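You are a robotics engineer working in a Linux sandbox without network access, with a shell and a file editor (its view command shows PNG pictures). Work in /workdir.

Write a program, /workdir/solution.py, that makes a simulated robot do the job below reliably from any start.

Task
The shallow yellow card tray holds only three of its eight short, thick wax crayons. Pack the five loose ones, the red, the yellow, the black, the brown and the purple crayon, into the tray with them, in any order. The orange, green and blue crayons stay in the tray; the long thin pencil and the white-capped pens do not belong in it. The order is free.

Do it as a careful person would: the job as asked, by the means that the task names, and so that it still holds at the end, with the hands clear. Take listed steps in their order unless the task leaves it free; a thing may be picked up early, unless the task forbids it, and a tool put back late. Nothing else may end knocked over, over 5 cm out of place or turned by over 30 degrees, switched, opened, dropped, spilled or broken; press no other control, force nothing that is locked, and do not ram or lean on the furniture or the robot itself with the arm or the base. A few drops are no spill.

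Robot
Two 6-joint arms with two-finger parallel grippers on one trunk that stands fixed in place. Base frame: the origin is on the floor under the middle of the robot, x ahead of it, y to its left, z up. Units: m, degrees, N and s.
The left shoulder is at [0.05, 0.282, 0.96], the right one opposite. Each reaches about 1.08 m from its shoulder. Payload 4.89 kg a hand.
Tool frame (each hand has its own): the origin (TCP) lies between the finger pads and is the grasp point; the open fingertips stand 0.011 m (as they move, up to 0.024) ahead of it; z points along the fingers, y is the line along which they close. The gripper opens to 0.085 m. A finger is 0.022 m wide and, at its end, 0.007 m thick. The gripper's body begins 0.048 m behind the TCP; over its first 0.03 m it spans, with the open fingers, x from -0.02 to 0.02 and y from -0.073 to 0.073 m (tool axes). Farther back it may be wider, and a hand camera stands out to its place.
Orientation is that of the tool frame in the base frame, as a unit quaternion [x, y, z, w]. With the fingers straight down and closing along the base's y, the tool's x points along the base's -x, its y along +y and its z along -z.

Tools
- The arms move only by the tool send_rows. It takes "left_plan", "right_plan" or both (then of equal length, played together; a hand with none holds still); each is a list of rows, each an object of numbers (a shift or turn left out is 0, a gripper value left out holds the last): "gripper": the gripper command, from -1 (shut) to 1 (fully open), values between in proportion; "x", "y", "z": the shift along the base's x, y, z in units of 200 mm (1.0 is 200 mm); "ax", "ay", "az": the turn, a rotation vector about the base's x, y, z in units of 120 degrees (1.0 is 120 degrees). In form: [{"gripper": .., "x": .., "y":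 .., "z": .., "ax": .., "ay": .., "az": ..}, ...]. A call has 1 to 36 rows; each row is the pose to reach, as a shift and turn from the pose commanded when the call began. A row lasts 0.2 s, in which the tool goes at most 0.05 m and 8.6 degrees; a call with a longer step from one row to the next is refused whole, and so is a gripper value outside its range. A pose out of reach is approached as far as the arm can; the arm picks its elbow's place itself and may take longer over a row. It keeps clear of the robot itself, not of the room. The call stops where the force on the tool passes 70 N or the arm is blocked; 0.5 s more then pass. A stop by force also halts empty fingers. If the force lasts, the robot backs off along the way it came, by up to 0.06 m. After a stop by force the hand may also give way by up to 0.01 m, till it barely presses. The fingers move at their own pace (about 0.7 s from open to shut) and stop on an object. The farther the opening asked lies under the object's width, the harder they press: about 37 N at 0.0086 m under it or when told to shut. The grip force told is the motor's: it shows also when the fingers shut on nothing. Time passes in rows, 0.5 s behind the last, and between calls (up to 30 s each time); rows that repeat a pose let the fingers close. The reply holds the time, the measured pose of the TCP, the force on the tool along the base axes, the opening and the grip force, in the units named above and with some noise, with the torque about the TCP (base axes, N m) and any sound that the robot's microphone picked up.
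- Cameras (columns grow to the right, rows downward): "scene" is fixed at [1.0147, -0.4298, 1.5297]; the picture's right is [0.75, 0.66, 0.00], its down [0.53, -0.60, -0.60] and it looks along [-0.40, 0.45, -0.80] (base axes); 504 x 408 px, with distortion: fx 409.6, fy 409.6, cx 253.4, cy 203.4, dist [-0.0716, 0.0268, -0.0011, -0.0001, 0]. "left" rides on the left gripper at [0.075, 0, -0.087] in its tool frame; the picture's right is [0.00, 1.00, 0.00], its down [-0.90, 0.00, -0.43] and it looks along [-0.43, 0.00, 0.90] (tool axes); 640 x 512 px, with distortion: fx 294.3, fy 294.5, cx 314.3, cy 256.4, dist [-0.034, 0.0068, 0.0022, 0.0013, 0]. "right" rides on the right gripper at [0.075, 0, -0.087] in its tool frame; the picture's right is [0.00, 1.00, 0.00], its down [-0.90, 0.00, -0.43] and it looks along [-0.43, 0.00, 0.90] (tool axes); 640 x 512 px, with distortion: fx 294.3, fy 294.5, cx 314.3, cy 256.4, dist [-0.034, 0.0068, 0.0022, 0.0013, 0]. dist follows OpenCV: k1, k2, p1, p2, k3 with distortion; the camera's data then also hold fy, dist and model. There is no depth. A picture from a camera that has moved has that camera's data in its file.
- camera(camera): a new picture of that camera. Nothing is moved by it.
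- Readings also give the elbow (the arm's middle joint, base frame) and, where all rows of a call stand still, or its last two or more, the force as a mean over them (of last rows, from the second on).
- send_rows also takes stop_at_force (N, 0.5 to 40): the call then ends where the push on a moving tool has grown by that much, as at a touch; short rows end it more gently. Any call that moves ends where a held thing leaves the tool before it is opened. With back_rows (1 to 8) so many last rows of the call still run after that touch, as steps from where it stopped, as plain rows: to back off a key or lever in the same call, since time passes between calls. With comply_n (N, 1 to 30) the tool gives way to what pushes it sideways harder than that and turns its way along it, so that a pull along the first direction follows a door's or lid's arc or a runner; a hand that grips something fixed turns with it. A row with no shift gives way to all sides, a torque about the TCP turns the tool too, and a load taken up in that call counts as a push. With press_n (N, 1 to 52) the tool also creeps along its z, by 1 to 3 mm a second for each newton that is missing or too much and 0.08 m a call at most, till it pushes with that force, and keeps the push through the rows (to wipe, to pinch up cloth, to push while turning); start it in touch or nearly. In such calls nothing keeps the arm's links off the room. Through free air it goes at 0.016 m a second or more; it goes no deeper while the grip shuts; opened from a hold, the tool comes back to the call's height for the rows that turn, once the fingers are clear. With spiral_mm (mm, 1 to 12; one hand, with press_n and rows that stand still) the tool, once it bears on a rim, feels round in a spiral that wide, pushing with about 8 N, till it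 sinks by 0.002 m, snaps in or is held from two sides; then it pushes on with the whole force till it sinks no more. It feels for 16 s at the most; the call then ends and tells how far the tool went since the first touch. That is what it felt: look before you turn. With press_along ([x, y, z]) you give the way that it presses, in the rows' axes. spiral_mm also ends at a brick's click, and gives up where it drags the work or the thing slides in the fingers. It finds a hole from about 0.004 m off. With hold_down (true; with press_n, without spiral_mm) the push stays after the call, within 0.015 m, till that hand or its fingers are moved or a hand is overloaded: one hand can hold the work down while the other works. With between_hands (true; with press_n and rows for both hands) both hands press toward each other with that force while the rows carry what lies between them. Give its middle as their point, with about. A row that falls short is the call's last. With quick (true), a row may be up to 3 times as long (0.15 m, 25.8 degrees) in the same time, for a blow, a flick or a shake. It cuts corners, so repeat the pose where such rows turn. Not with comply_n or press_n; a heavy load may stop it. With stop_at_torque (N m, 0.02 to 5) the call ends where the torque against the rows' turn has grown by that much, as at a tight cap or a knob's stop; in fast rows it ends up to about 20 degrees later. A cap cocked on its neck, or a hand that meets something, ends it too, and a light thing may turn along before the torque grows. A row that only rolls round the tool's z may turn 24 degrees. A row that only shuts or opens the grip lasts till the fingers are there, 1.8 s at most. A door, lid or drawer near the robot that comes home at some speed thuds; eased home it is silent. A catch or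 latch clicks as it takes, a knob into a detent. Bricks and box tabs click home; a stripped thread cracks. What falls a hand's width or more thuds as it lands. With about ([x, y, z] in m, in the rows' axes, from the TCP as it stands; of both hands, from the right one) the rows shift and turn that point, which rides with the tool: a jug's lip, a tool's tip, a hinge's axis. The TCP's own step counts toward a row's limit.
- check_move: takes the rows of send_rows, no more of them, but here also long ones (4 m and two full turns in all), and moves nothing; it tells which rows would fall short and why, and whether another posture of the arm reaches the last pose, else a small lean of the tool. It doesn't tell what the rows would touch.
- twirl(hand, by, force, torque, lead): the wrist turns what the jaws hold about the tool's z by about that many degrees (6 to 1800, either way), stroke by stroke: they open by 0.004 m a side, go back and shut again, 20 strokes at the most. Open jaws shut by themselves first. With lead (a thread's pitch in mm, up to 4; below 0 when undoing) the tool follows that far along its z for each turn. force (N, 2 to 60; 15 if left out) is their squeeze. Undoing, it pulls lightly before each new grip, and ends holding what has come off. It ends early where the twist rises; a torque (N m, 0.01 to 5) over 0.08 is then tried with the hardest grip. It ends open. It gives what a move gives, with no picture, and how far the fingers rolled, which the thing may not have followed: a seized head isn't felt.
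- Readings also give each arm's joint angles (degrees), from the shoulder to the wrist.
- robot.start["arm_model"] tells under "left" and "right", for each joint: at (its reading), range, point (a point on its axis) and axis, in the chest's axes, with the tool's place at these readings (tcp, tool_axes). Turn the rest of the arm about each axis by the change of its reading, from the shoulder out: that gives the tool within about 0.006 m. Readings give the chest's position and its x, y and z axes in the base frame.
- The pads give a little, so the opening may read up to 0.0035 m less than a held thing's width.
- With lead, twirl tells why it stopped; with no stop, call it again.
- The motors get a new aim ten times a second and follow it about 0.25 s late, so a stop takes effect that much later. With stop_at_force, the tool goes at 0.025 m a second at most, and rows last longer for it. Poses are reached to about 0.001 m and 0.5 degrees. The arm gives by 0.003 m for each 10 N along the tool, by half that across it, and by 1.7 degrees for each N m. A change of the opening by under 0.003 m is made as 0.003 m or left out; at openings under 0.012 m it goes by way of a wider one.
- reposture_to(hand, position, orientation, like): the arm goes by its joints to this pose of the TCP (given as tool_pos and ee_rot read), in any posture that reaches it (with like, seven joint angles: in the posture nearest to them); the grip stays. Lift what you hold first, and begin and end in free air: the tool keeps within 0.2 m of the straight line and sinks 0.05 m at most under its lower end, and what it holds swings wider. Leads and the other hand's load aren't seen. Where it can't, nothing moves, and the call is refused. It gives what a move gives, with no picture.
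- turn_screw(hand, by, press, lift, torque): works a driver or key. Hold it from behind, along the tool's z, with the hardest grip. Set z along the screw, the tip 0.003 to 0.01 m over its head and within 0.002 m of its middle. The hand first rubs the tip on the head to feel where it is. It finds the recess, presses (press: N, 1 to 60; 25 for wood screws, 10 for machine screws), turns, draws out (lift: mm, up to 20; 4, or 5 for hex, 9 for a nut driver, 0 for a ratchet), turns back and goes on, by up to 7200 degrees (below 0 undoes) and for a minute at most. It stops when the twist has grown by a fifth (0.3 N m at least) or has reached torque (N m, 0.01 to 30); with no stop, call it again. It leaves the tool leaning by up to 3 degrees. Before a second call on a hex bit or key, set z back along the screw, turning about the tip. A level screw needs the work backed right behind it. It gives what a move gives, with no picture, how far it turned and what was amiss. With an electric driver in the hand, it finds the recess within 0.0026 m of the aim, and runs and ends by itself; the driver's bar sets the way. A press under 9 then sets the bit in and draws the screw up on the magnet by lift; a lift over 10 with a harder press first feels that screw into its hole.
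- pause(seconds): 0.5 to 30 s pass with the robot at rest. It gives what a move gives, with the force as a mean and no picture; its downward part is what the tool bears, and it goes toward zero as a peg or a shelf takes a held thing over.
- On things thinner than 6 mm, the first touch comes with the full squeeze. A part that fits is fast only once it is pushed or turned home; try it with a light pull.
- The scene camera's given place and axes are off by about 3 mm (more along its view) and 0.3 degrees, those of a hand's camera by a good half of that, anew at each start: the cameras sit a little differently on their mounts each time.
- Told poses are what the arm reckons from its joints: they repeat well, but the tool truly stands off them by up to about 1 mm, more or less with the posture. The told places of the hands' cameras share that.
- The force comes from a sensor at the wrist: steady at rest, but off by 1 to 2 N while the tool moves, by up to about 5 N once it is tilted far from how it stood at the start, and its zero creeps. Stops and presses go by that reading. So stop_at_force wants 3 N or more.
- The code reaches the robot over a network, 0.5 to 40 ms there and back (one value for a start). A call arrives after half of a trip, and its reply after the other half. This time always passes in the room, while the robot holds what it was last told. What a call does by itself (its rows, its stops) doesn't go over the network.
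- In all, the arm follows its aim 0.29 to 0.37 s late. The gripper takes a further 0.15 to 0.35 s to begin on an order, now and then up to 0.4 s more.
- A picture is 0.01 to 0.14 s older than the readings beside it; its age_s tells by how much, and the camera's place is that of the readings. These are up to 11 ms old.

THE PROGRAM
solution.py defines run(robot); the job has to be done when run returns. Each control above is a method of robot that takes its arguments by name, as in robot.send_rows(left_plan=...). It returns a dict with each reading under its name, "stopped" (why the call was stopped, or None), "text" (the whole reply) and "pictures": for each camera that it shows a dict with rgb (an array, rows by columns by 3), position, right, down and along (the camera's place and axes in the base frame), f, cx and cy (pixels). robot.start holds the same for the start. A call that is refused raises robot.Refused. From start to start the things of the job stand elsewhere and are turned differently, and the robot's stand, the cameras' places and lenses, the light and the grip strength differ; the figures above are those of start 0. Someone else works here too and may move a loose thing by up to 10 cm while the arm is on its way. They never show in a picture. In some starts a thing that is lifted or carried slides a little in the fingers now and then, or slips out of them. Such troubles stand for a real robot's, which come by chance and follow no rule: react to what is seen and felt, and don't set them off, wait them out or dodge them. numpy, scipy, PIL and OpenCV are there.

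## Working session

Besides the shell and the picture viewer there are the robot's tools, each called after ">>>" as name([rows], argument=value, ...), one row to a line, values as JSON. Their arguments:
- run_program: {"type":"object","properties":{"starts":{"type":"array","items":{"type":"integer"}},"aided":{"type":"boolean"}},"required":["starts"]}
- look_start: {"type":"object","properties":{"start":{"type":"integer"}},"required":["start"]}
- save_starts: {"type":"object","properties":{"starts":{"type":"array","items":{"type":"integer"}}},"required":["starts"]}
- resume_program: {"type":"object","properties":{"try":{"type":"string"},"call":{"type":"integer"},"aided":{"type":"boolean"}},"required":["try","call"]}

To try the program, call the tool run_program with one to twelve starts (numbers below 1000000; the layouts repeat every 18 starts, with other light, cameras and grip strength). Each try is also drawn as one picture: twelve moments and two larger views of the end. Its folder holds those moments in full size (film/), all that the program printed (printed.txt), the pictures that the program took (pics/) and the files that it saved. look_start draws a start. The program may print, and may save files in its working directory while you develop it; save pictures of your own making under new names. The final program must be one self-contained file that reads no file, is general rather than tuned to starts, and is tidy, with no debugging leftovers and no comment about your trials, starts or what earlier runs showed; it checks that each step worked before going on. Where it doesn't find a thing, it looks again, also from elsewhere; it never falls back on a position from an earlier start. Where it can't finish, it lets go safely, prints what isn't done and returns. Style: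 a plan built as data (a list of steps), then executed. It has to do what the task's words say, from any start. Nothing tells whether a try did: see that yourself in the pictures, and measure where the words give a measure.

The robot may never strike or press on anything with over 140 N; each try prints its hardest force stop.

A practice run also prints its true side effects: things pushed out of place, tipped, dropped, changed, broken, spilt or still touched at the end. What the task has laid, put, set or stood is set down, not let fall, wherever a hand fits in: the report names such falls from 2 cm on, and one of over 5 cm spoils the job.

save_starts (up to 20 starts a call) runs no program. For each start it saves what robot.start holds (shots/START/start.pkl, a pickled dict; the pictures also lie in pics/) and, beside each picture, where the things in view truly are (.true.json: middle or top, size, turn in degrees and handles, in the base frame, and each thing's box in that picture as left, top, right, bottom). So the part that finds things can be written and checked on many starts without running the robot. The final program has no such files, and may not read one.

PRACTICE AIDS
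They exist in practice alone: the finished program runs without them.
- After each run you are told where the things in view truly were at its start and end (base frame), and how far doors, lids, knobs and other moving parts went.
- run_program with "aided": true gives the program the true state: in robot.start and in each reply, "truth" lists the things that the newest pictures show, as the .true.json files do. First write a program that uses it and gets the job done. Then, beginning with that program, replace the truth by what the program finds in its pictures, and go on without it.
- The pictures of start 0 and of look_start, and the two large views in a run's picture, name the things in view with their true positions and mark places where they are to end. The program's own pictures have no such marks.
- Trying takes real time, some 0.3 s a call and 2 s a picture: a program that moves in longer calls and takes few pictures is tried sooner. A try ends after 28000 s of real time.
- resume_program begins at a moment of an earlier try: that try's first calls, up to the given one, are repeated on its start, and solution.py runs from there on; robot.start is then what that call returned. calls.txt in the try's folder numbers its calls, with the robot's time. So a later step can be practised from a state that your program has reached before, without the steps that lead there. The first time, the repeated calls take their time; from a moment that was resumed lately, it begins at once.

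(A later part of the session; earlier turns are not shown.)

>>> run_program(starts=[0,1,2,3,4,5])

```text
start 0: the program ran to its end; ended at 374 s after 253 calls; force stops 0; side effects: none; picture: runs/010_start0/film.png
truly, at the start (base frame, m): wax crayon middle [0.8, 0.2, 0.765], turned -90.0 degrees; crayon tray inside top [0.771, -0.02, 0.762], turned -70.0 degrees; wax crayon middle [0.8, 0.13, 0.765], turned -90.0 degrees; wax crayon middle [0.8, -0.13, 0.765], turned -90.0 degrees; wax crayon middle [0.8, -0.2, 0.765], turned -90.0 degrees; wax crayon middle [0.8, -0.27, 0.765], turned -90.0 degrees; wax crayon middle [0.751, 0.034, 0.767], turned -70.0 degrees; wax crayon middle [0.755, 0.023, 0.767], turned 110.0 degrees; wax crayon middle [0.759, 0.012, 0.767], turned -70.0 degrees; crayon tray middle [0.771, -0.02, 0.769], turned -70.0 degrees; left table drawer middle [0.856, 0.31, 0.665], slid to 0.0 (shut 0.0, open 0.3); compass head middle [0.981, 0.099, 0.765], turned to 11.8 degrees (shut 0.0, open 48.0)
truly, at the end (base frame, m): wax crayon middle [0.771, -0.021, 0.767], turned -70.0 degrees; crayon tray inside top [0.77, -0.021, 0.762], turned -70.0 degrees; wax crayon middle [0.761, 0.002, 0.767], turned -70.0 degrees; wax crayon middle [0.763, -0.012, 0.767], turned -70.0 degrees; wax crayon middle [0.775, -0.032, 0.767], turned -70.0 degrees; wax crayon middle [0.783, -0.053, 0.767], turned -70.0 degrees
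truly, parts that move: left table drawer slides from 0 (shut) to 300 (open) mm: 0 at the start, 0 to 0 on the way, 0 at the end; compass head turns from 0 (shut) to 48 (open) degrees: 11.8 at the start, 11.8 to 11.8 on the way, 11.8 at the end; compass needle leg turns from 6 (shut) to 90 (open) degrees: 23.6 at the start, 23.6 to 23.6 on the way, 23.6 at the end; compass clamp nut turns from 0 (shut) to 180 (open) degrees: 0 at the start, 0 to 0 on the way, 0 at the end; silver safety pin point turns from 0 (shut) to 28 (open) degrees: 0 at the start, 0 to 0 on the way, 0 at the end
lay: injected slip
lay: injected slip
lay: injected slip
All eight crayons lie in the tray.

start 1: the program ran to its end; ended at 455 s after 306 calls; force stops 0; side effects: none; picture: runs/010_start1/film.png
truly, at the start (base frame, m): wax crayon middle [0.8, 0.25, 0.765], turned -90.0 degrees; crayon tray inside top [0.851, 0.028, 0.762], turned 108.0 degrees; wax crayon middle [0.8, 0.18, 0.765], turned -90.0 degrees; wax crayon middle [0.8, -0.08, 0.765], turned -90.0 degrees; wax crayon middle [0.8, -0.15, 0.765], turned -90.0 degrees; wax crayon middle [0.8, -0.22, 0.765], turned -90.0 degrees; small paper disc middle [0.965, -0.397, 0.76], its own corners [[0.945, -0.396, 0.76], [0.963, -0.417, 0.76], [0.985, -0.399, 0.76], [0.967, -0.377, 0.76]], 100% lying open; medium paper disc middle [0.97, -0.325, 0.76], its own corners [[0.943, -0.313, 0.76], [0.957, -0.353, 0.76], [0.997, -0.338, 0.76], [0.983, -0.298, 0.76]], 100% lying open; right table drawer middle [0.856, -0.26, 0.665], slid to 0.0 (shut 0.0, open 0.3); large paper disc middle [0.975, -0.235, 0.76], its own corners [[0.947, -0.207, 0.76], [0.947, -0.263, 0.76], [1.003, -0.263, 0.76], [1.004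, -0.207, 0.76]], 100% lying open; ribbon middle [0.995, -0.473, 0.761], its own corners [[0.937, -0.46, 0.76], [0.939, -0.481, 0.76], [1.052, -0.484, 0.76], [1.05, -0.463, 0.76]], 100% lying open; ribbon middle [1.0, -0.525, 0.761], its own corners [[0.944, -0.509, 0.76], [0.945, -0.53, 0.76], [1.056, -0.541, 0.76], [1.056, -0.519, 0.76]], 100% lying open; crayon tray middle [0.851, 0.028, 0.769], turned 108.0 degrees; wax crayon middle [0.869, -0.027, 0.767], turned 108.0 degrees
truly, at the end (base frame, m): wax crayon middle [0.842, 0.058, 0.767], turned 108.0 degrees; crayon tray inside top [0.851, 0.028, 0.762], turned 108.0 degrees; wax crayon middle [0.849, 0.036, 0.767], turned 108.0 degrees; wax crayon middle [0.858, 0.005, 0.767], turned -72.0 degrees; wax crayon middle [0.853, 0.024, 0.767], turned 108.0 degrees; wax crayon middle [0.856, 0.015, 0.767], turned 108.0 degrees
truly, parts that move: right table drawer slides from 0 (shut) to 300 (open) mm: 0 at the start, 0 to 0 on the way, 0 at the end; compass head turns from 0 (shut) to 48 (open) degrees: 11.8 at the start, 11.8 to 11.8 on the way, 11.8 at the end; compass needle leg turns from 6 (shut) to 90 (open) degrees: 23.6 at the start, 23.6 to 23.6 on the way, 23.6 at the end; compass clamp nut turns from 0 (shut) to 180 (open) degrees: 0 at the start, 0 to 0 on the way, 0 at the end
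lay: injected slip
lay: the tray is not where it was
lay: injected slip
lay: injected slip
All eight crayons lie in the tray.

start 2: the program ran to its end; ended at 610 s after 374 calls; force stops 0; side effects: wax crayon was let fall 2 cm into its place; picture: runs/010_start2/film.png
truly, at the start (base frame, m): wax crayon middle [0.8, 0.25, 0.765], turned -90.0 degrees; crayon tray inside top [0.857, 0.048, 0.762], turned -115.0 degrees; wax crayon middle [0.8, 0.18, 0.765], turned -90.0 degrees; wax crayon middle [0.8, -0.08, 0.765], turned -90.0 degrees; wax crayon middle [0.8, -0.15, 0.765], turned -90.0 degrees; wax crayon middle [0.8, -0.22, 0.765], turned -90.0 degrees; wax crayon middle [0.877, 0.089, 0.767], turned 65.0 degrees; wax crayon middle [0.881, 0.101, 0.767], turned -115.0 degrees; left table drawer middle [0.856, 0.36, 0.665], slid to 0.0 (shut 0.0, open 0.3); wax crayon middle [0.871, 0.079, 0.767], turned -115.0 degrees
truly, at the end (base frame, m): wax crayon middle [0.861, 0.056, 0.767], turned -115.0 degrees; crayon tray inside top [0.857, 0.048, 0.762], turned -115.0 degrees; wax crayon middle [0.865, 0.066, 0.767], turned -115.0 degrees; wax crayon middle [0.856, 0.046, 0.767], turned 65.0 degrees; wax crayon middle [0.851, 0.037, 0.767], turned 65.0 degrees; wax crayon middle [0.841, 0.03, 0.773], turned -115.0 degrees
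truly, parts that move: left table drawer slides from 0 (shut) to 300 (open) mm: 0 at the start, 0 to 0 on the way, 0 at the end; compass head turns from 0 (shut) to 48 (open) degrees: 11.8 at the start, 11.8 to 11.8 on the way, 11.8 at the end; compass clamp nut turns from 0 (shut) to 180 (open) degrees: 0 at the start, 0 to 0 on the way, 0 at the end; compass needle leg turns from 6 (shut) to 90 (open) degrees: 23.6 at the start, 23.6 to 23.6 on the way, 23.6 at the end
lay: the yellow crayon has slid in the fingers
lay: injected slip
lay: injected slip
lay: injected slip
lay: injected slip
All eight crayons lie in the tray.

start 3: the program ran to its end; ended at 538 s after 343 calls; force stops 0; side effects: none; picture: runs/010_start3/film.png
truly, at the start (base frame, m): wax crayon middle [0.75, 0.3, 0.765], turned -90.0 degrees; crayon tray inside top [0.806, 0.124, 0.762], turned 31.0 degrees; wax crayon middle [0.75, 0.23, 0.765], turned -90.0 degrees; wax crayon middle [0.75, -0.03, 0.765], turned -90.0 degrees; wax crayon middle [0.75, -0.1, 0.765], turned -90.0 degrees; wax crayon middle [0.75, -0.17, 0.765], turned -90.0 degrees; medium paper disc middle [0.92, -0.275, 0.76], its own corners [[0.893, -0.263, 0.76], [0.907, -0.303, 0.76], [0.947, -0.288, 0.76], [0.933, -0.248, 0.76]], 100% lying open; large paper disc middle [0.925, -0.185, 0.76], its own corners [[0.897, -0.157, 0.76], [0.897, -0.213, 0.76], [0.953, -0.213, 0.76], [0.954, -0.157, 0.76]], 100% lying open; small paper disc middle [0.915, -0.347, 0.76], its own corners [[0.895, -0.345, 0.76], [0.913, -0.367, 0.76], [0.935, -0.349, 0.76], [0.917, -0.327, 0.76]], 100% lying open; right table drawer middle [0.806, -0.21, 0.665], slid to 0.0 (shut 0.0, open 0.3); wax crayon middle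 [0.756, 0.094, 0.767], turned 31.0 degrees; wax crayon middle [0.777, 0.106, 0.767], turned 31.0 degrees; wax crayon middle [0.766, 0.101, 0.767], turned -149.0 degrees
truly, at the end (base frame, m): wax crayon middle [0.795, 0.117, 0.767], turned -150.0 degrees; crayon tray inside top [0.806, 0.124, 0.762], turned 31.0 degrees; wax crayon middle [0.786, 0.11, 0.767], turned 31.0 degrees; wax crayon middle [0.816, 0.129, 0.767], turned -149.0 degrees; wax crayon middle [0.751, -0.098, 0.765], turned -90.0 degrees; wax crayon middle [0.836, 0.141, 0.767], turned -149.0 degrees
truly, parts that move: right table drawer slides from 0 (shut) to 300 (open) mm: 0 at the start, 0 to 0 on the way, 0 at the end; compass head turns from 0 (shut) to 48 (open) degrees: 11.8 at the start, 11.8 to 11.8 on the way, 11.8 at the end; compass needle leg turns from 6 (shut) to 90 (open) degrees: 23.6 at the start, 23.6 to 23.6 on the way, 23.6 at the end; compass clamp nut turns from 0 (shut) to 180 (open) degrees: 0 at the start, 0 to 0 on the way, 0 at the end; left table drawer slides from 0 (shut) to 300 (open) mm: 0 at the start, 0 to 0 on the way, 0 at the end
pick: the fingers missed the yellow crayon
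lay: the red crayon has slid in the fingers
lay: injected slip
pick: the brown crayon lies awkwardly
lay: the tray is not where it was
All eight crayons lie in the tray.

start 4: the program ran to its end; ended at 398 s after 246 calls; force stops 0; side effects: wax crayon was let fall 3 cm into its place; picture: runs/010_start4/film.png
truly, at the start (base frame, m): wax crayon middle [0.85, 0.3, 0.765], turned -90.0 degrees; crayon tray inside top [0.851, 0.124, 0.762], turned 24.0 degrees; wax crayon middle [0.85, 0.23, 0.765], turned -90.0 degrees; wax crayon middle [0.85, -0.03, 0.765], turned -90.0 degrees; wax crayon middle [0.85, -0.1, 0.765], turned -90.0 degrees; wax crayon middle [0.85, -0.17, 0.765], turned -90.0 degrees; wax crayon middle [0.798, 0.1, 0.767], turned 24.0 degrees; wax crayon middle [0.82, 0.11, 0.767], turned 24.0 degrees; wax crayon middle [0.809, 0.105, 0.767], turned -156.0 degrees; crayon tray middle [0.851, 0.124, 0.769], turned 24.0 degrees
truly, at the end (base frame, m): wax crayon middle [0.876, 0.141, 0.767], turned 36.0 degrees; crayon tray inside top [0.849, 0.123, 0.762], turned 24.0 degrees; wax crayon middle [0.859, 0.126, 0.767], turned 25.0 degrees; wax crayon middle [0.829, 0.114, 0.767], turned 24.0 degrees; wax crayon middle [0.838, 0.118, 0.767], turned 24.0 degrees; wax crayon middle [0.848, 0.123, 0.767], turned 24.0 degrees
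truly, parts that move: compass head turns from 0 (shut) to 48 (open) degrees: 11.8 at the start, 11.8 to 11.8 on the way, 11.8 at the end; compass needle leg turns from 6 (shut) to 90 (open) degrees: 23.6 at the start, 23.6 to 23.6 on the way, 23.6 at the end; compass clamp nut turns from 0 (shut) to 180 (open) degrees: 0 at the start, 0 to 0 on the way, 0 at the end; right table drawer slides from 0 (shut) to 300 (open) mm: 0 at the start, 0 to 0 on the way, 0 at the end; silver safety pin point turns from 0 (shut) to 28 (open) degrees: 0 at the start, 0 to 0 on the way, 0 at the end
lay: injected slip
lay: injected slip
pick: something is in the fingers' way at the yellow crayon
lay: injected slip
All eight crayons lie in the tray.

start 5: the program ran to its end; ended at 672 s after 409 calls; force stops 0; side effects: none; picture: runs/010_start5/film.png
truly, at the start (base frame, m): wax crayon middle [0.8, 0.25, 0.765], turned -90.0 degrees; crayon tray inside top [0.758, -0.002, 0.762], turned -1.0 degrees; wax crayon middle [0.8, 0.18, 0.765], turned -90.0 degrees; wax crayon middle [0.8, -0.08, 0.765], turned -90.0 degrees; wax crayon middle [0.8, -0.15, 0.765], turned -90.0 degrees; wax crayon middle [0.8, -0.22, 0.765], turned -90.0 degrees; wax crayon middle [0.7, -0.001, 0.767], turned -1.0 degrees; wax crayon middle [0.724, -0.002, 0.767], turned -1.0 degrees; wax crayon middle [0.712, -0.001, 0.767], turned 179.0 degrees; crayon tray middle [0.758, -0.002, 0.769], turned -1.0 degrees
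truly, at the end (base frame, m): wax crayon middle [0.745, -0.003, 0.767], turned 179.0 degrees; crayon tray inside top [0.76, -0.002, 0.762], turned -1.0 degrees; wax crayon middle [0.734, -0.003, 0.767], turned 179.0 degrees; wax crayon middle [0.817, -0.005, 0.767], turned -1.0 degrees; wax crayon middle [0.805, -0.004, 0.767], turned -1.0 degrees; wax crayon middle [0.783, -0.004, 0.767], turned -1.0 degrees
truly, parts that move: compass head turns from 0 (shut) to 48 (open) degrees: 11.8 at the start, 11.8 to 11.8 on the way, 11.8 at the end; compass needle leg turns from 6 (shut) to 90 (open) degrees: 23.6 at the start, 23.6 to 23.6 on the way, 23.6 at the end; compass clamp nut turns from 0 (shut) to 180 (open) degrees: 0 at the start, 0 to 0 on the way, 0 at the end; right table drawer slides from 0 (shut) to 300 (open) mm: 0 at the start, 0 to 0 on the way, 0 at the end; left table drawer slides from 0 (shut) to 300 (open) mm: 0 at the start, 0 to 0 on the way, 0 at the end; silver safety pin point turns from 0 (shut) to 28 (open) degrees: 0 at the start, 0 to 0 on the way, 0 at the end
lay: injected slip
lay: injected slip
lay: the black crayon does not go into the tray
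pick: something is in the fingers' way at the brown crayon
All eight crayons lie in the tray.
```

```bash
cd /workdir; cat dev/sol.py
```

```text
"""Pack the five loose crayons into the card tray, beside the three that lie in it.

Each crayon is taken by its middle and laid crosswise on the tray's floor, a finger's width from
the row. The side edges of the pads then nudge it up to the row, which makes room for the next.
Lengths are in metres, angles in degrees.
"""

from collections import Counter
from dataclasses import dataclass, replace
from itertools import product

import cv2
import numpy as np
from scipy.optimize import least_squares
from scipy.spatial.transform import Rotation

MM = 0.001
UP = np.array([0.0, 0.0, 1.0])

STAYING = ("orange", "green", "blue")
# The wrappers' colours, from the logarithms r, g, b of their pixels: (r - g, (r + g) / 2 - b, (r + g) / 2).
COLOURS = {"red": (1.09, 0.54, 4.7), "yellow": (0.14, 1.36, 5.35), "black": (0.01, 0.02, 4.0),
           "brown": (0.36, 0.46, 4.45), "purple": (0.39, -0.5, 4.3), "orange": (0.47, 1.16, 5.1),
           "green": (-0.85, 0.29, 4.5), "blue": (-0.08, -0.63, 4.15)}
WHITE = 5.6

RADIUS = 5 * MM
HALF_LENGTH = 43 * MM
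BAND_GAP = 53.7 * MM    # between a crayon's two white bands
BAND_SHIFT = 6.3 * MM   # from midway between the bands toward the tip lies the crayon's centre
ROW_PITCH = 11.5 * MM   # from crayon to crayon in a closed row

TRAY_OUTER = np.array([67.5, 50.2]) * MM   # half length, half width
TRAY_INNER = np.array([63.0, 46.0]) * MM
TRAY_RIM = 17 * MM
TRAY_FLOOR = 2 * MM

PAD_HALF = 11 * MM      # half a finger's width
PAD_THICK = 7 * MM
FINGER_ROOM = 18 * MM   # from a held crayon's axis to whatever lies beside the finger
OPEN, STRADDLE, RELEASE, GRIP, SHUT = 85 * MM, 24 * MM, 14 * MM, 5 * MM, 0.0
CAMERA = np.array([75, 0, -87]) * MM   # in the tool's frame
TOUCH_FORCE = 4.0
HOVER = 50 * MM
CARRY = 30 * MM
CARRY_STEP = 30 * MM    # in a row
TRAY_VIEW = 0.10        # the TCP's height for a look into the tray
TABLE_VIEW = 0.17       # and for a look over the table
TRIES = 6               # for each crayon
SETBACKS = 20           # in all
LIKELY, CERTAIN = 0.2, 0.28   # how well a sighting has to match a crayon
OUT_OF_REACH = 1000.0   # cost of a posture that the arm cannot take


class Trouble(Exception):
    """A step did not work out; the job is looked over and planned again."""


# ---------------------------------------------------------------- geometry

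def heading(yaw):
    return np.array([np.cos(np.radians(yaw)), np.sin(np.radians(yaw)), 0.0])


def unit(vector):
    return vector / np.linalg.norm(vector)


def wrap(angle, period=360):
    return (angle + period / 2) % period - period / 2


def level_distance(a, b):
    return np.linalg.norm((a - b)[:2])


FINGERS_DOWN = Rotation.from_quat([0, 1, 0, 0])


def orient(angles):
    """Tool orientation for (yaw, roll, pitch); with a positive pitch the fingers lean toward the yaw."""
    return Rotation.from_euler("ZXY", np.multiply(angles, [1, 1, -1]), degrees=True) * FINGERS_DOWN


def finger_reach(width):
    """How far the fingertips stand ahead of the TCP."""
    return np.interp(width / MM, [10, 25, 40, 60, 85], [24.2, 24.0, 22.6, 19.0, 11.0]) * MM


def footprint(point, along, width):
    """Points on the edges of both fingertips, when they stand about a point with their pads along a direction."""
    across = np.cross(UP, along)
    return np.array([point + s * along + way * (width / 2 + t) * across for s in np.linspace(-PAD_HALF, PAD_HALF, 5)
                     for t in (0, PAD_THICK / 2, PAD_THICK) for way in (-1, 1)])


def finger_depth(angles, width):
    """How far the fingers' lowest corner lies under the TCP."""
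    return np.abs(orient(angles).as_matrix()[2]) @ [PAD_HALF, width / 2 + PAD_THICK, finger_reach(width)]


def tcp_over(point, angles, width):
    """The TCP at which the fingers' ends are centred over the point, their lowest corner at its height."""
    ahead = orient(angles).apply([0, 0, 1])
    depth = finger_depth(angles, width)
    return point + UP * depth - ahead * [1, 1, 0] * (depth - 4 * MM) / -ahead[2]


@dataclass
class Crayon:
    colour: str
    bands: np.ndarray      # the two white bands' places on the axis
    contrast: np.ndarray   # how clearly each of them shows
    tip: float             # evidence that the tip lies beyond the second band, not the first
    quality: float

    @property
    def along(self):
        return unit(self.bands[1] - self.bands[0])

    @property
    def yaw(self):
        return np.degrees(np.arctan2(self.along[1], self.along[0]))

    @property
    def gap(self):
        return np.linalg.norm(self.bands[1] - self.bands[0])

    @property
    def pointing(self):
        return self.along * np.copysign(1, self.tip)

    @property
    def centre(self):
        return self.bands.mean(0) + BAND_SHIFT * self.pointing

    @property
    def axis(self):
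        return self.centre + np.linspace(-HALF_LENGTH, HALF_LENGTH, 30)[:, None] * self.along


@dataclass
class Tray:
    """The tray's place on the table; u runs along it from the filled end, v across it."""
    centre: np.ndarray
    yaw: float
    cover: float = 0.0     # the share of its outline that was seen

    def local(self, points):
        return (points - self.centre) @ np.array([heading(self.yaw), heading(self.yaw + 90)]).T

    def floor_at(self, u):
        return self.centre + u * heading(self.yaw) + TRAY_FLOOR * UP

    def beyond(self, points, half_size):
        """How far points lie outside a rectangle about the tray's centre; negative inside."""
        return (np.abs(self.local(points)) - half_size).max(-1)

    def turned_like(self, other):
        return Tray(self.centre, other.yaw + wrap(self.yaw - other.yaw, 180), self.cover)

    def matches(self, other, distance, angle):
        return level_distance(self.centre, other.centre) < distance and abs(wrap(self.yaw - other.yaw, 180)) < angle


# ---------------------------------------------------------------- seeing

class View:
    """A picture with its camera's model; `free` marks the pixels that the gripper does not hide."""

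    def __init__(self, picture):
        self.rgb = cv2.GaussianBlur(np.asarray(picture["rgb"], np.float32), (0, 0), 0.6)
        self.tone = np.log(self.rgb + 12)
        self.eye = np.array(picture["position"], float)
        self.axes = np.array([picture["right"], picture["down"], picture["along"]], float)
        self.lens = np.array([[picture["f"], 0, picture["cx"]],
                              [0, picture.get("fy", picture["f"]), picture["cy"]], [0, 0, 1.0]])
        self.dist = np.array(picture.get("dist", [0.0] * 5), float)
        self.free = np.zeros(self.rgb.shape[:2], np.uint8)
        self.free[2:-2, 2:-2] = 1

    def hide_gripper(self, tcp, turn, width):
        half, tip = width / 2 / MM, finger_reach(width) / MM
        body = [(-40, -54), (40, -54), (-40, -65), (40, -65)]
        pad = [(half, tip), (half + 7, tip), (half + 12, tip - 7), (half, tip - 38), (half + 15, tip - 38)]
        link = [(half + 2, tip - 42), (half + 28, tip - 42), (half / 3 + 60, -62), (8, -62)]
        hidden = np.zeros_like(self.free)
        for depth, section in ((20, body), (11, pad), (14, link)):
            for side in (-1, 1):
                corners = np.array([(x, side * y, z) for x in (-depth, depth) for y, z in section]) * MM
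                pixels = self.project(tcp + turn.apply(corners)).astype(np.int32)
                cv2.fillConvexPoly(hidden, cv2.convexHull(pixels), 1)
        self.free[cv2.dilate(hidden, np.ones((5, 9), np.uint8)) > 0] = 0

    def project(self, points):
        local = (points - self.eye) @ self.axes.T
        x, y = (np.clip(local[..., i] / np.maximum(local[..., 2], MM), -1.7, 1.7) for i in (0, 1))
        k1, k2, p1, p2, k3 = self.dist
        r = x * x + y * y
        gain = 1 + r * (k1 + r * (k2 + r * k3))
        bent = np.stack([x * gain + 2 * p1 * x * y + p2 * (r + 2 * x * x),
                         y * gain + 2 * p2 * x * y + p1 * (r + 2 * y * y)], -1)
        return bent * self.lens.diagonal()[:2] + self.lens[:2, 2]

    def rays(self, pixels):
        flat = cv2.undistortPoints(np.array(pixels, float).reshape(-1, 1, 2), self.lens, self.dist)[:, 0]
        return np.c_[flat, np.ones(len(flat))] @ self.axes

    def sample(self, image, points):
        pixels = self.project(points).astype(np.float32)
        return cv2.remap(image, pixels, None, cv2.INTER_LINEAR, borderMode=cv2.BORDER_REPLICATE)


def yellow_outlines(view):
    """For each big yellow patch the rays through its outer edge, scaled to a drop of one metre."""
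    r, g, b = np.moveaxis(cv2.GaussianBlur(view.rgb, (0, 0), 0.6), -1, 0)
    yellowness = (g - 0.45 * r - 0.55 * b) / (g + 15) * (r > 0.85 * g) * view.free
    strong = yellowness[yellowness > 0.14]
    if strong.size < 500:
        return
    yellow = yellowness > np.clip(np.median(strong) - 0.1, 0.07, 0.14)
    clear = cv2.erode(view.free, np.ones((5, 5), np.uint8)) > 0
    contours = cv2.findContours(yellow.astype(np.uint8), cv2.RETR_EXTERNAL, cv2.CHAIN_APPROX_NONE)[0]
    for contour in sorted(contours, key=cv2.contourArea, reverse=True)[:3]:
        hull = cv2.convexHull(contour)
        pixels = [p for p in contour[:, 0].tolist() if clear[p[1], p[0]] and cv2.pointPolygonTest(hull, p, True) < 4]
        if len(pixels) > 80:
            rays = view.rays(pixels)
            if rays[:, 2].max() < -0.2:
                yield rays / -rays[:, 2:]


def fit_tray(view, rays, guess, free_height):
    """Fit the silhouette of the slightly flared box to an outline."""
    level = np.linspace(0, 1, 4)[:, None, None]

    def tray_at(pose):
        return Tray(np.array([pose[0], pose[1], pose[3] if free_height else guess.centre[2]]), pose[2])

    def misses(pose):
        tray = tray_at(pose)
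        points = view.eye + (view.eye[2] - tray.centre[2] - level * TRAY_RIM) * rays
        return tray.beyond(points, TRAY_OUTER - (1 - level) * MM).min(0)

    drop = view.eye[2] - guess.centre[2]
    grain = max(2 * MM, 2 * drop / view.lens[0, 0])
    pose = [*guess.centre[:2], guess.yaw, guess.centre[2]][:3 + free_height]
    for scale in (10 * MM, grain):
        pose = least_squares(misses, pose, loss="cauchy", f_scale=scale, max_nfev=25,
                             x_scale=[MM, MM, 1, MM][:len(pose)]).x
    tray = tray_at(pose)
    u, v = (tray.local(view.eye + drop * rays[np.abs(misses(pose)) < grain + MM]) / TRAY_OUTER).T
    tray.cover = len(np.unique(np.degrees(np.arctan2(v, u)) // 5)) / 72
    return tray


def find_tray(view, table=None):
    """The tray in a picture, or None. Without the table's height, the tray's size tells that as well."""
    fits = []
    for rays in yellow_outlines(view):
        middle, size, turn = cv2.minAreaRect(rays[:, :2].astype(np.float32))
        drop = 2 * TRAY_OUTER[0] / max(size) if table is None else view.eye[2] - table
        if drop * min(size) > 40 * MM:
            centre = view.eye + drop * np.array([*middle, -1])
            fits += [fit_tray(view, rays, Tray(centre, yaw), table is None) for yaw in (turn, turn + 90)]
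    return max((tray for tray in fits if tray.cover > 0.45), key=lambda tray: tray.cover, default=None)


def shifted(image, along=0, across=0):
    return np.roll(image, (across, along), (0, 1))


def ridges(white, spread):
    """By how much each pixel is whiter than its neighbours along the row."""
    before, after = shifted(white, spread), shifted(white, -spread)
    return white - 0.75 * np.maximum(before, after) - 0.25 * np.minimum(before, after)


def rod_places(view, height):
    """(middle, direction) of what looks like a thick rod with two white bands at this height, likeliest first."""
    drop = view.eye[2] - height
    centre = view.eye + drop * view.axes[2] / -view.axes[2, 2] * [0.6, 0.6, 1]
    half = int(min(1.2 * drop, 0.36) / MM)
    steps = np.arange(-half, half + 1) * MM
    ground = centre + np.stack(np.meshgrid(steps, steps, [0]), -1)[:, :, 0]
    layers = np.dstack([view.tone, view.free.astype(np.float32)])
    layers = cv2.GaussianBlur(view.sample(layers, ground), (0, 0), 0.6)
    places = []
    for yaw in range(0, 180, 5):
        turned = cv2.warpAffine(layers, cv2.getRotationMatrix2D((half, half), yaw, 1), layers.shape[:2])
        *tones, free = cv2.split(turned)
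        band = cv2.blur(np.clip(ridges(np.minimum.reduce(tones), 3), -0.1, 0.6), (1, 7))
        band = np.maximum(cv2.dilate(band, np.ones((1, 3), np.uint8)), 0) + 0.01
        slopes = [np.clip(shifted(tone, 0, 1) - shifted(tone, 0, -1), -0.5, 0.5) for tone in tones]
        edge = np.sqrt(sum(cv2.blur(slope, (61, 1)) ** 2 for slope in slopes))
        edge = cv2.dilate(edge, np.ones((3, 1), np.uint8)) + 0.01
        score = shifted(band, 27) * shifted(band, -27) * np.sqrt(shifted(edge, 0, 5) * shifted(edge, 0, -5))
        score *= cv2.blur(free, (57, 5)) > 0.9
        along, across = heading(yaw), heading(yaw + 90)
        peaks = np.argwhere((score > 0.001) & (score == cv2.dilate(score, np.ones((5, 11), np.uint8))))
        places += [(score[r, c], centre + steps[c] * along + steps[r] * across, along) for r, c in peaks]
    kept = []
    for _, middle, along in sorted(places, key=lambda place: -place[0])[:600]:
        if all(level_distance(middle, m) > 6 * MM or abs(along @ a) < 0.95 for m, a in kept):
            kept.append((middle, along))
    return kept[:30]


# A crayon's surface is unrolled onto this grid, in millimetres along and across it.
ALONG = np.arange(-55, 55.1, 0.5)
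ACROSS = np.arange(-10, 10.1, 0.5)


def unroll(view, middle, along):
    """The grid on the crayon's near surface, the grid flat through its axis, and the direction across."""
    facing = view.eye - middle
    facing = unit(facing - (facing @ along) * along)
    side = np.cross(facing, along)
    flat = middle + (ALONG[None, :, None] * along + ACROSS[:, None, None] * side) * MM
    bulge = np.sqrt(np.maximum(0, RADIUS ** 2 - (ACROSS * MM) ** 2))
    return flat + bulge[:, None, None] * facing, flat, side


def summit(profile, places, index):
    """The place of a profile's peak, between its samples."""
    a, b, c = profile[index - 1:index + 2]
    return places[index] + 0.5 * np.clip(0.5 * (c - a) / max(2 * b - a - c, 1e-6), -0.5, 0.5)


def sharpness(change):
    """From 0 to 1, how clear an edge this change of tone makes; a mere shadow counts for less."""
    size = np.linalg.norm(change - 0.6 * change.mean(-1, keepdims=True), axis=-1)
    return size / (size + 0.25)


def fit_bands(view, middle, along, reach):
    """Place both bands of a level crayon that lies within `reach` millimetres of this pose; tell their contrast."""
    near = np.abs(ACROSS) <= 4
    for reach in (reach, 3):
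        surface, flat, side = unroll(view, middle, along)
        rings = np.array([ridges(view.sample(view.tone, surface[near][::2] + t * MM * side).min(-1), 6)
                          for t in ACROSS[near]])
        tone = cv2.blur(view.sample(view.tone, flat), (41, 1))
        edge = sharpness(shifted(tone, 0, 2) - shifted(tone, 0, -2))
< truncated lines 346-769 >
...on but one."""
        walls = np.abs(self.tray.beyond(points, (TRAY_OUTER + TRAY_INNER) / 2)).min() - 2 * MM
        others = {colour: np.linalg.norm((crayon.axis - points[:, None])[..., :2], axis=-1).min() - RADIUS
                  for colour, crayon in self.seen.items() if colour != but}
        # Better to stand on the row than on the rim.
        others = [max(room, 0) if colour in self.row else room for colour, room in others.items()]
        felt = [np.linalg.norm((points - point)[:, :2], axis=-1).min() - 2 * MM for point in self.obstacles]
        return min([walls] + others + felt)

    def grip_place(self, crayon):
        """(room, offset, opening): where along a crayon, and how far open, the fingers find room on both sides."""
        options = [(self.clearance(footprint(crayon.centre + offset * crayon.pointing, crayon.along, opening),
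                                   crayon.colour), offset, opening)
                   for offset in np.array([0, -10, 10, -20, 20, -30]) * MM for opening in (STRADDLE, 19 * MM, 15 * MM)]
        return max(options, key=lambda option: min(option[0], 3 * MM) - abs(option[1]) / 20 + option[2] / 10)

    def free_berth(self, colour, near):
        """(point, yaw) of the nearest bare place on the table where a crayon can be put aside."""
        def room(berth):
            point, yaw = berth
            axis = point + np.linspace(-HALF_LENGTH, HALF_LENGTH, 30)[:, None] * heading(yaw)
            return min(self.clearance(axis, colour), 30 * MM) - level_distance(point, near) / 100

        if not self.berths:
            raise Trouble("no bare place on the table is known")
        return max(self.berths, key=room)

    def route(self, crayon, point, yaw):
        """(cost, arm, angles to pick, angles to lay); both have one pitch, so that the crayon stays level."""
        options = []
        for arm in self.arms:
            far_side = (crayon.centre[1] > self.tray.centre[1]) != (arm.side == "left")
            for pitch in range(-30, 31, 5):
                pick = arm.posture(self.on_table(crayon.centre), crayon.yaw, (-5, 0, 5), [pitch])
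                lay = arm.posture(point, yaw, range(-30, 31, 3), [pitch])
                options.append((pick[0] + lay[0] + 3 * far_side, arm, pick[1], lay[1]))
        return min(options, key=lambda option: option[0])

    def route_to_tray(self, crayon, ahead=0):
        return self.route(crayon, self.tray.floor_at(self.lane()[0] + ahead * ROW_PITCH), self.tray.yaw + 90)

    def awkward(self, colour):
        """Whether a crayon has to be put on bare table before it can be taken well enough to fit the tray."""
        crayon = self.seen.get(colour)
        return crayon is not None and (self.at_tray(crayon) or self.hemmed_in(crayon)
                                       or abs(self.grip_place(crayon)[1]) > 12 * MM
                                       or self.route_to_tray(crayon)[0] >= OUT_OF_REACH)

    def hemmed_in(self, crayon):
        return not self.at_tray(crayon) and self.grip_place(crayon)[0] < MM

    def push_clear(self, crayon):
        """Push a crayon lengthwise till enough of it stands out from what lies beside it."""
        berth, across = self.free_berth(crayon.colour, crayon.centre)[0], np.cross(UP, crayon.along)
        options = []
        for way, length, aside in product((-1, 1), np.arange(30, 101, 10) * MM, (-4 * MM, 0, 4 * MM)):
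            ahead = way * crayon.along
            pushed = replace(crayon, bands=crayon.bands + length * ahead)
            last = self.on_table(pushed.centre) + aside * across - (HALF_LENGTH + PAD_HALF) * ahead
            first = last - (length + 7 * MM) * ahead
            path = np.concatenate([footprint(point, ahead, SHUT) for point in np.linspace(first, last, 6)])
            room = min(self.clearance(path, crayon.colour), 2 * MM) + min(self.grip_place(pushed)[0], 3 * MM)
            room += min(self.clearance(pushed.axis, crayon.colour), 2 * MM)
            options.append((room - (length + 3 * level_distance(pushed.centre, berth) + abs(aside)) / 100, first, last))
        _, first, last = max(options, key=lambda option: option[0])
        self.rake(first, last, SHUT)

    def aim(self, colour, aside):
        """Hover over a crayon till a picture shows it right under the fingers: (crayon, angles to pick it)."""
        last_place = None
        for _ in range(8):
            self.search([colour], last_place)
            if colour not in self.seen:
                raise Trouble(f"the {colour} crayon is nowhere to be seen")
            before = self.seen[colour]
            if not aside and self.awkward(colour):
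                raise Trouble(f"the {colour} crayon lies awkwardly")
            cost, arm, angles, self.lay_angles = (self.route(before, *self.free_berth(colour, before.centre))
                                                  if aside else self.route_to_tray(before))
            if cost >= OUT_OF_REACH:
                raise Trouble(f"the {colour} crayon is out of reach")
            last_place = self.on_table(before.centre)
            self.travel(arm, tcp_over(last_place + UP * HOVER, angles, STRADDLE), angles, STRADDLE)
            del self.seen[colour]
            self.look_around()
            now = self.seen.get(colour)
            if now and level_distance(now.centre, before.centre) < 8 * MM and abs(now.along @ before.along) > 0.996:
                if not self.hemmed_in(now):
                    return now, angles + [wrap(now.yaw - angles[0], 180), 0, 0]
                if aside:
                    self.push_clear(self.seen.pop(colour))
        raise Trouble(f"the {colour} crayon does not show where it should")

    def look_around(self):
        """Take a picture from where the hand is; note the crayons in it, and the tray if that has been moved."""
        view = self.arm.look()
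        self.note(find_crayons(view, self.table + RADIUS))
        tray = find_tray(view, self.table)
        if tray and tray.cover > 0.7 and not tray.matches(self.tray, 10 * MM, 5):
            self.tray = tray.turned_like(self.tray)

    def pick(self, colour, aside=False):
        crayon, angles = self.aim(colour, aside)
        _, offset, opening = self.grip_place(crayon)
        arm, point = self.arm, self.on_table(crayon.centre + offset * crayon.pointing)
        arm.move(tcp_over(point + UP * CARRY, angles, opening), angles, opening, step=12 * MM)
        touch = arm.feel_down(self.table)
        if touch > 3 * MM and self.table_felt and not self.at_tray(crayon):
            self.obstacles += [point + way * (opening / 2 + PAD_THICK) * heading(crayon.yaw + 90) for way in (-1, 1)]
            raise Trouble(f"something is in the fingers' way at the {colour} crayon")
        arm.set_width(GRIP)
        if not arm.holding:
            raise Trouble(f"the fingers missed the {colour} crayon")
        centre = self.on_table(crayon.centre) + UP * (touch + RADIUS)
        if not self.at_tray(crayon):
            self.tray.centre[2] += touch
            self.table_felt = True
        tcp, angles = arm.pose()
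        self.in_hand = orient(angles).inv().apply([centre - tcp, crayon.pointing]) * [1, 0, 1]
        del self.seen[colour]
        arm.shift(UP * (CARRY + TRAY_FLOOR), step=12 * MM)
        self.check_grip(colour)

    def check_grip(self, colour):
        if not self.arm.holding:
            raise Trouble(f"the {colour} crayon has slipped out of the fingers")

    def carry(self, point, angles):
        """Turn the held crayon where it is, if the arm reaches that far, and bring it low over a point."""
        arm = self.arm
        tcp = point + UP * (RADIUS + CARRY) - orient(angles).apply(self.in_hand[0])
        here = np.array([*arm.goal[0][:2], tcp[2]])
        if abs(angles[0] - arm.goal[1][0]) > 20 and arm.bend(here, orient(angles).apply([0, 0, 1])) > 20:
            arm.move(here, angles)
        arm.move(tcp, angles, step=CARRY_STEP)

    def measure_hold(self, view, colour):
        """See where the crayon sits in the fingers. It also shows how far the camera is off to the side."""
        arm = self.arm
        tcp, angles = arm.pose()
        turn, ahead = orient(angles), heading(angles[0])
        centre, pointing = turn.apply(self.in_hand)
        held = fit_crayon(view, tcp + centre - BAND_SHIFT * pointing, ahead, reach=16)
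        stretch = held.gap - BAND_GAP
        if held.contrast.min() < 0.15 or not -4 * MM < stretch < 5 * MM or held.tip * (held.along @ pointing) < -0.3:
            raise Trouble(f"the {colour} crayon has slid in the fingers")
        # A crayon that sits higher in the fingers looks longer and farther from the camera.
        middle = held.bands[0] + ahead * (BAND_GAP / 2 - stretch)
        sideways = turn.inv().apply(middle - tcp)[1]
        arm.camera_shift -= sideways
        view.eye -= turn.apply([0, sideways, 0])
        self.in_hand[0] = turn.inv().apply(middle + BAND_SHIFT * pointing - tcp) * [1, 0, 1]

    def lay(self, colour):
        """Bring the held crayon over its lane, line it up by eye, and set it on the tray's floor."""
        arm, angles = self.arm, self.lay_angles
        u, roomy = self.lane()
        self.carry(self.tray.floor_at(u), angles)
        for _ in range(5):
            self.check_grip(colour)
            view = arm.look()
            self.measure_hold(view, colour)
            tray = find_tray(view, self.table)
            if tray is None:
                raise Trouble("the tray is not where it was")
            lined_up = tray.matches(self.tray, 8 * MM, 3)
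            self.tray = tray.turned_like(self.tray)
            angles = angles + [wrap(self.tray.yaw + 90 - angles[0], 180), 0, 0]
            if not lined_up:
                cost, angles = arm.posture(self.tray.floor_at(u), angles[0], range(-30, 31, 3), angles[2:])
                if cost >= OUT_OF_REACH:
                    raise Trouble("the tray has gone out of this hand's reach")
                u, roomy = self.lane()
            self.carry(self.tray.floor_at(u), angles)
            if lined_up:
                touch = arm.feel_down(self.table + TRAY_FLOOR)
                self.check_grip(colour)
                if touch < (6 * MM if roomy else TRAY_RIM):
                    arm.let_go()
                    return
                u += 2 * MM
                self.carry(self.tray.floor_at(u), angles)
        raise Trouble(f"the {colour} crayon does not go into the tray")

    def put_aside(self, colour):
        """Set the held crayon down on a place that is seen to be bare."""
        arm, berth = self.arm, None
        arm.shift(UP * max(0, self.table + CARRY - arm.tip_height), step=12 * MM)
        for _ in range(3):
            tcp, (_, _, pitch) = arm.pose()
            best = self.free_berth(colour, tcp)
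            cost, angles = arm.posture(*best, range(-30, 31, 3), [pitch])
            if best is berth or cost >= OUT_OF_REACH:
                break
            berth = best
            self.carry(berth[0] + UP * TRAY_FLOOR, angles)
            self.look_around()
        self.check_grip(colour)
        arm.feel_down(self.table)
        arm.let_go()
        self.seen.pop(colour, None)
        self.search([colour], arm.pose()[0])

    # -- checking

    def check_packed(self, colour):
        self.inspect(colour)
        if colour not in self.row:
            raise Trouble(f"the {colour} crayon does not lie in the row")

    def check_all(self):
        for colour in self.inspect():
            del self.row[colour]
            self.seen.pop(colour, None)
        if self.to_do():
            raise Trouble("not all crayons lie in the tray")
        self.checked = True

    def recover(self, colour):
        """After trouble: free the hand and see how things stand."""
        arm = self.arm
        arm.move()
        if arm.holding and self.in_hand is not None:
            self.put_aside(colour)
        elif arm.width < RELEASE - 2 * MM:
            arm.let_go()
        where = arm.pose()[0]
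        self.inspect()
        if colour is not None and colour not in self.row:
            self.seen.pop(colour, None)
            self.search([colour], where)

    def withdraw(self):
        """Set down whatever is still held, and take both hands clear."""
        if self.arm.holding and self.tray:
            self.arm.feel_down(self.table)
            self.arm.let_go()
        for arm in self.arms:
            self.park(arm)

    # -- planning

    def to_do(self):
        return [colour for colour in COLOURS if colour not in self.row and self.tries[colour] < TRIES]

    def order(self):
        """Those at the tray first; then one side after the other, nearest first, so none is carried over another."""
        known = [self.seen[colour] for colour in self.to_do() if colour in self.seen]
        known.sort(key=lambda crayon: (self.tries[crayon.colour] > 1, level_distance(crayon.centre, self.tray.centre)))
        first = [c for c in known if self.at_tray(c)]
        left, right = ([c for c in known if not self.at_tray(c) and (c.centre[1] > self.tray.centre[1]) == side]
                       for side in (True, False))
        rest = min(left + right, right + left,
                   key=lambda crayons: sum(self.route_to_tray(c, k)[0] ** 2 for k, c in enumerate(crayons)))
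        return [c.colour for c in first + rest] + [colour for colour in self.to_do() if colour not in self.seen]


def build_plan(job):
    """The steps that remain, each as (the crayon that it serves, what to call, its arguments)."""
    if job.tray is None:
        return [(None, job.locate_tray, ())] if job.tries[None] < 2 else []
    if not job.surveyed:
        return [(None, job.survey, ())]
    plan = []
    for colour in job.order():
        if job.awkward(colour):
            plan += [(colour, job.pick, (colour, True)), (colour, job.put_aside, (colour,)), (colour, job.inspect, ())]
        plan += [(colour, job.make_room, ()), (colour, job.pick, (colour,)), (colour, job.lay, (colour,)),
                 (colour, job.check_packed, (colour,))]
    return [] if job.checked else plan + [(None, job.check_all, ())]


def execute(job, plan):
    """Carry out the steps in turn. Where one fails, tell why and return the steps that recover from it."""
    for colour, action, arguments in plan:
        try:
            action(*arguments)
        except (Trouble, job.robot.Refused) as trouble:
            print(f"{action.__name__}: {trouble}")
            job.tries[colour] += 1
            return [(colour, job.recover, (colour,))] if job.tray else []
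    return []


def run(robot):
    job = Job(robot)
    plan = build_plan(job)
    while plan and sum(job.tries.values()) < SETBACKS:
        plan = execute(job, plan) or build_plan(job)
    execute(job, [(None, job.withdraw, ())])
    missing = ", ".join(colour for colour in COLOURS if colour not in job.row)
    print(f"Not done. Not seen to lie in the tray: {missing}." if missing else "All eight crayons lie in the tray.")
```

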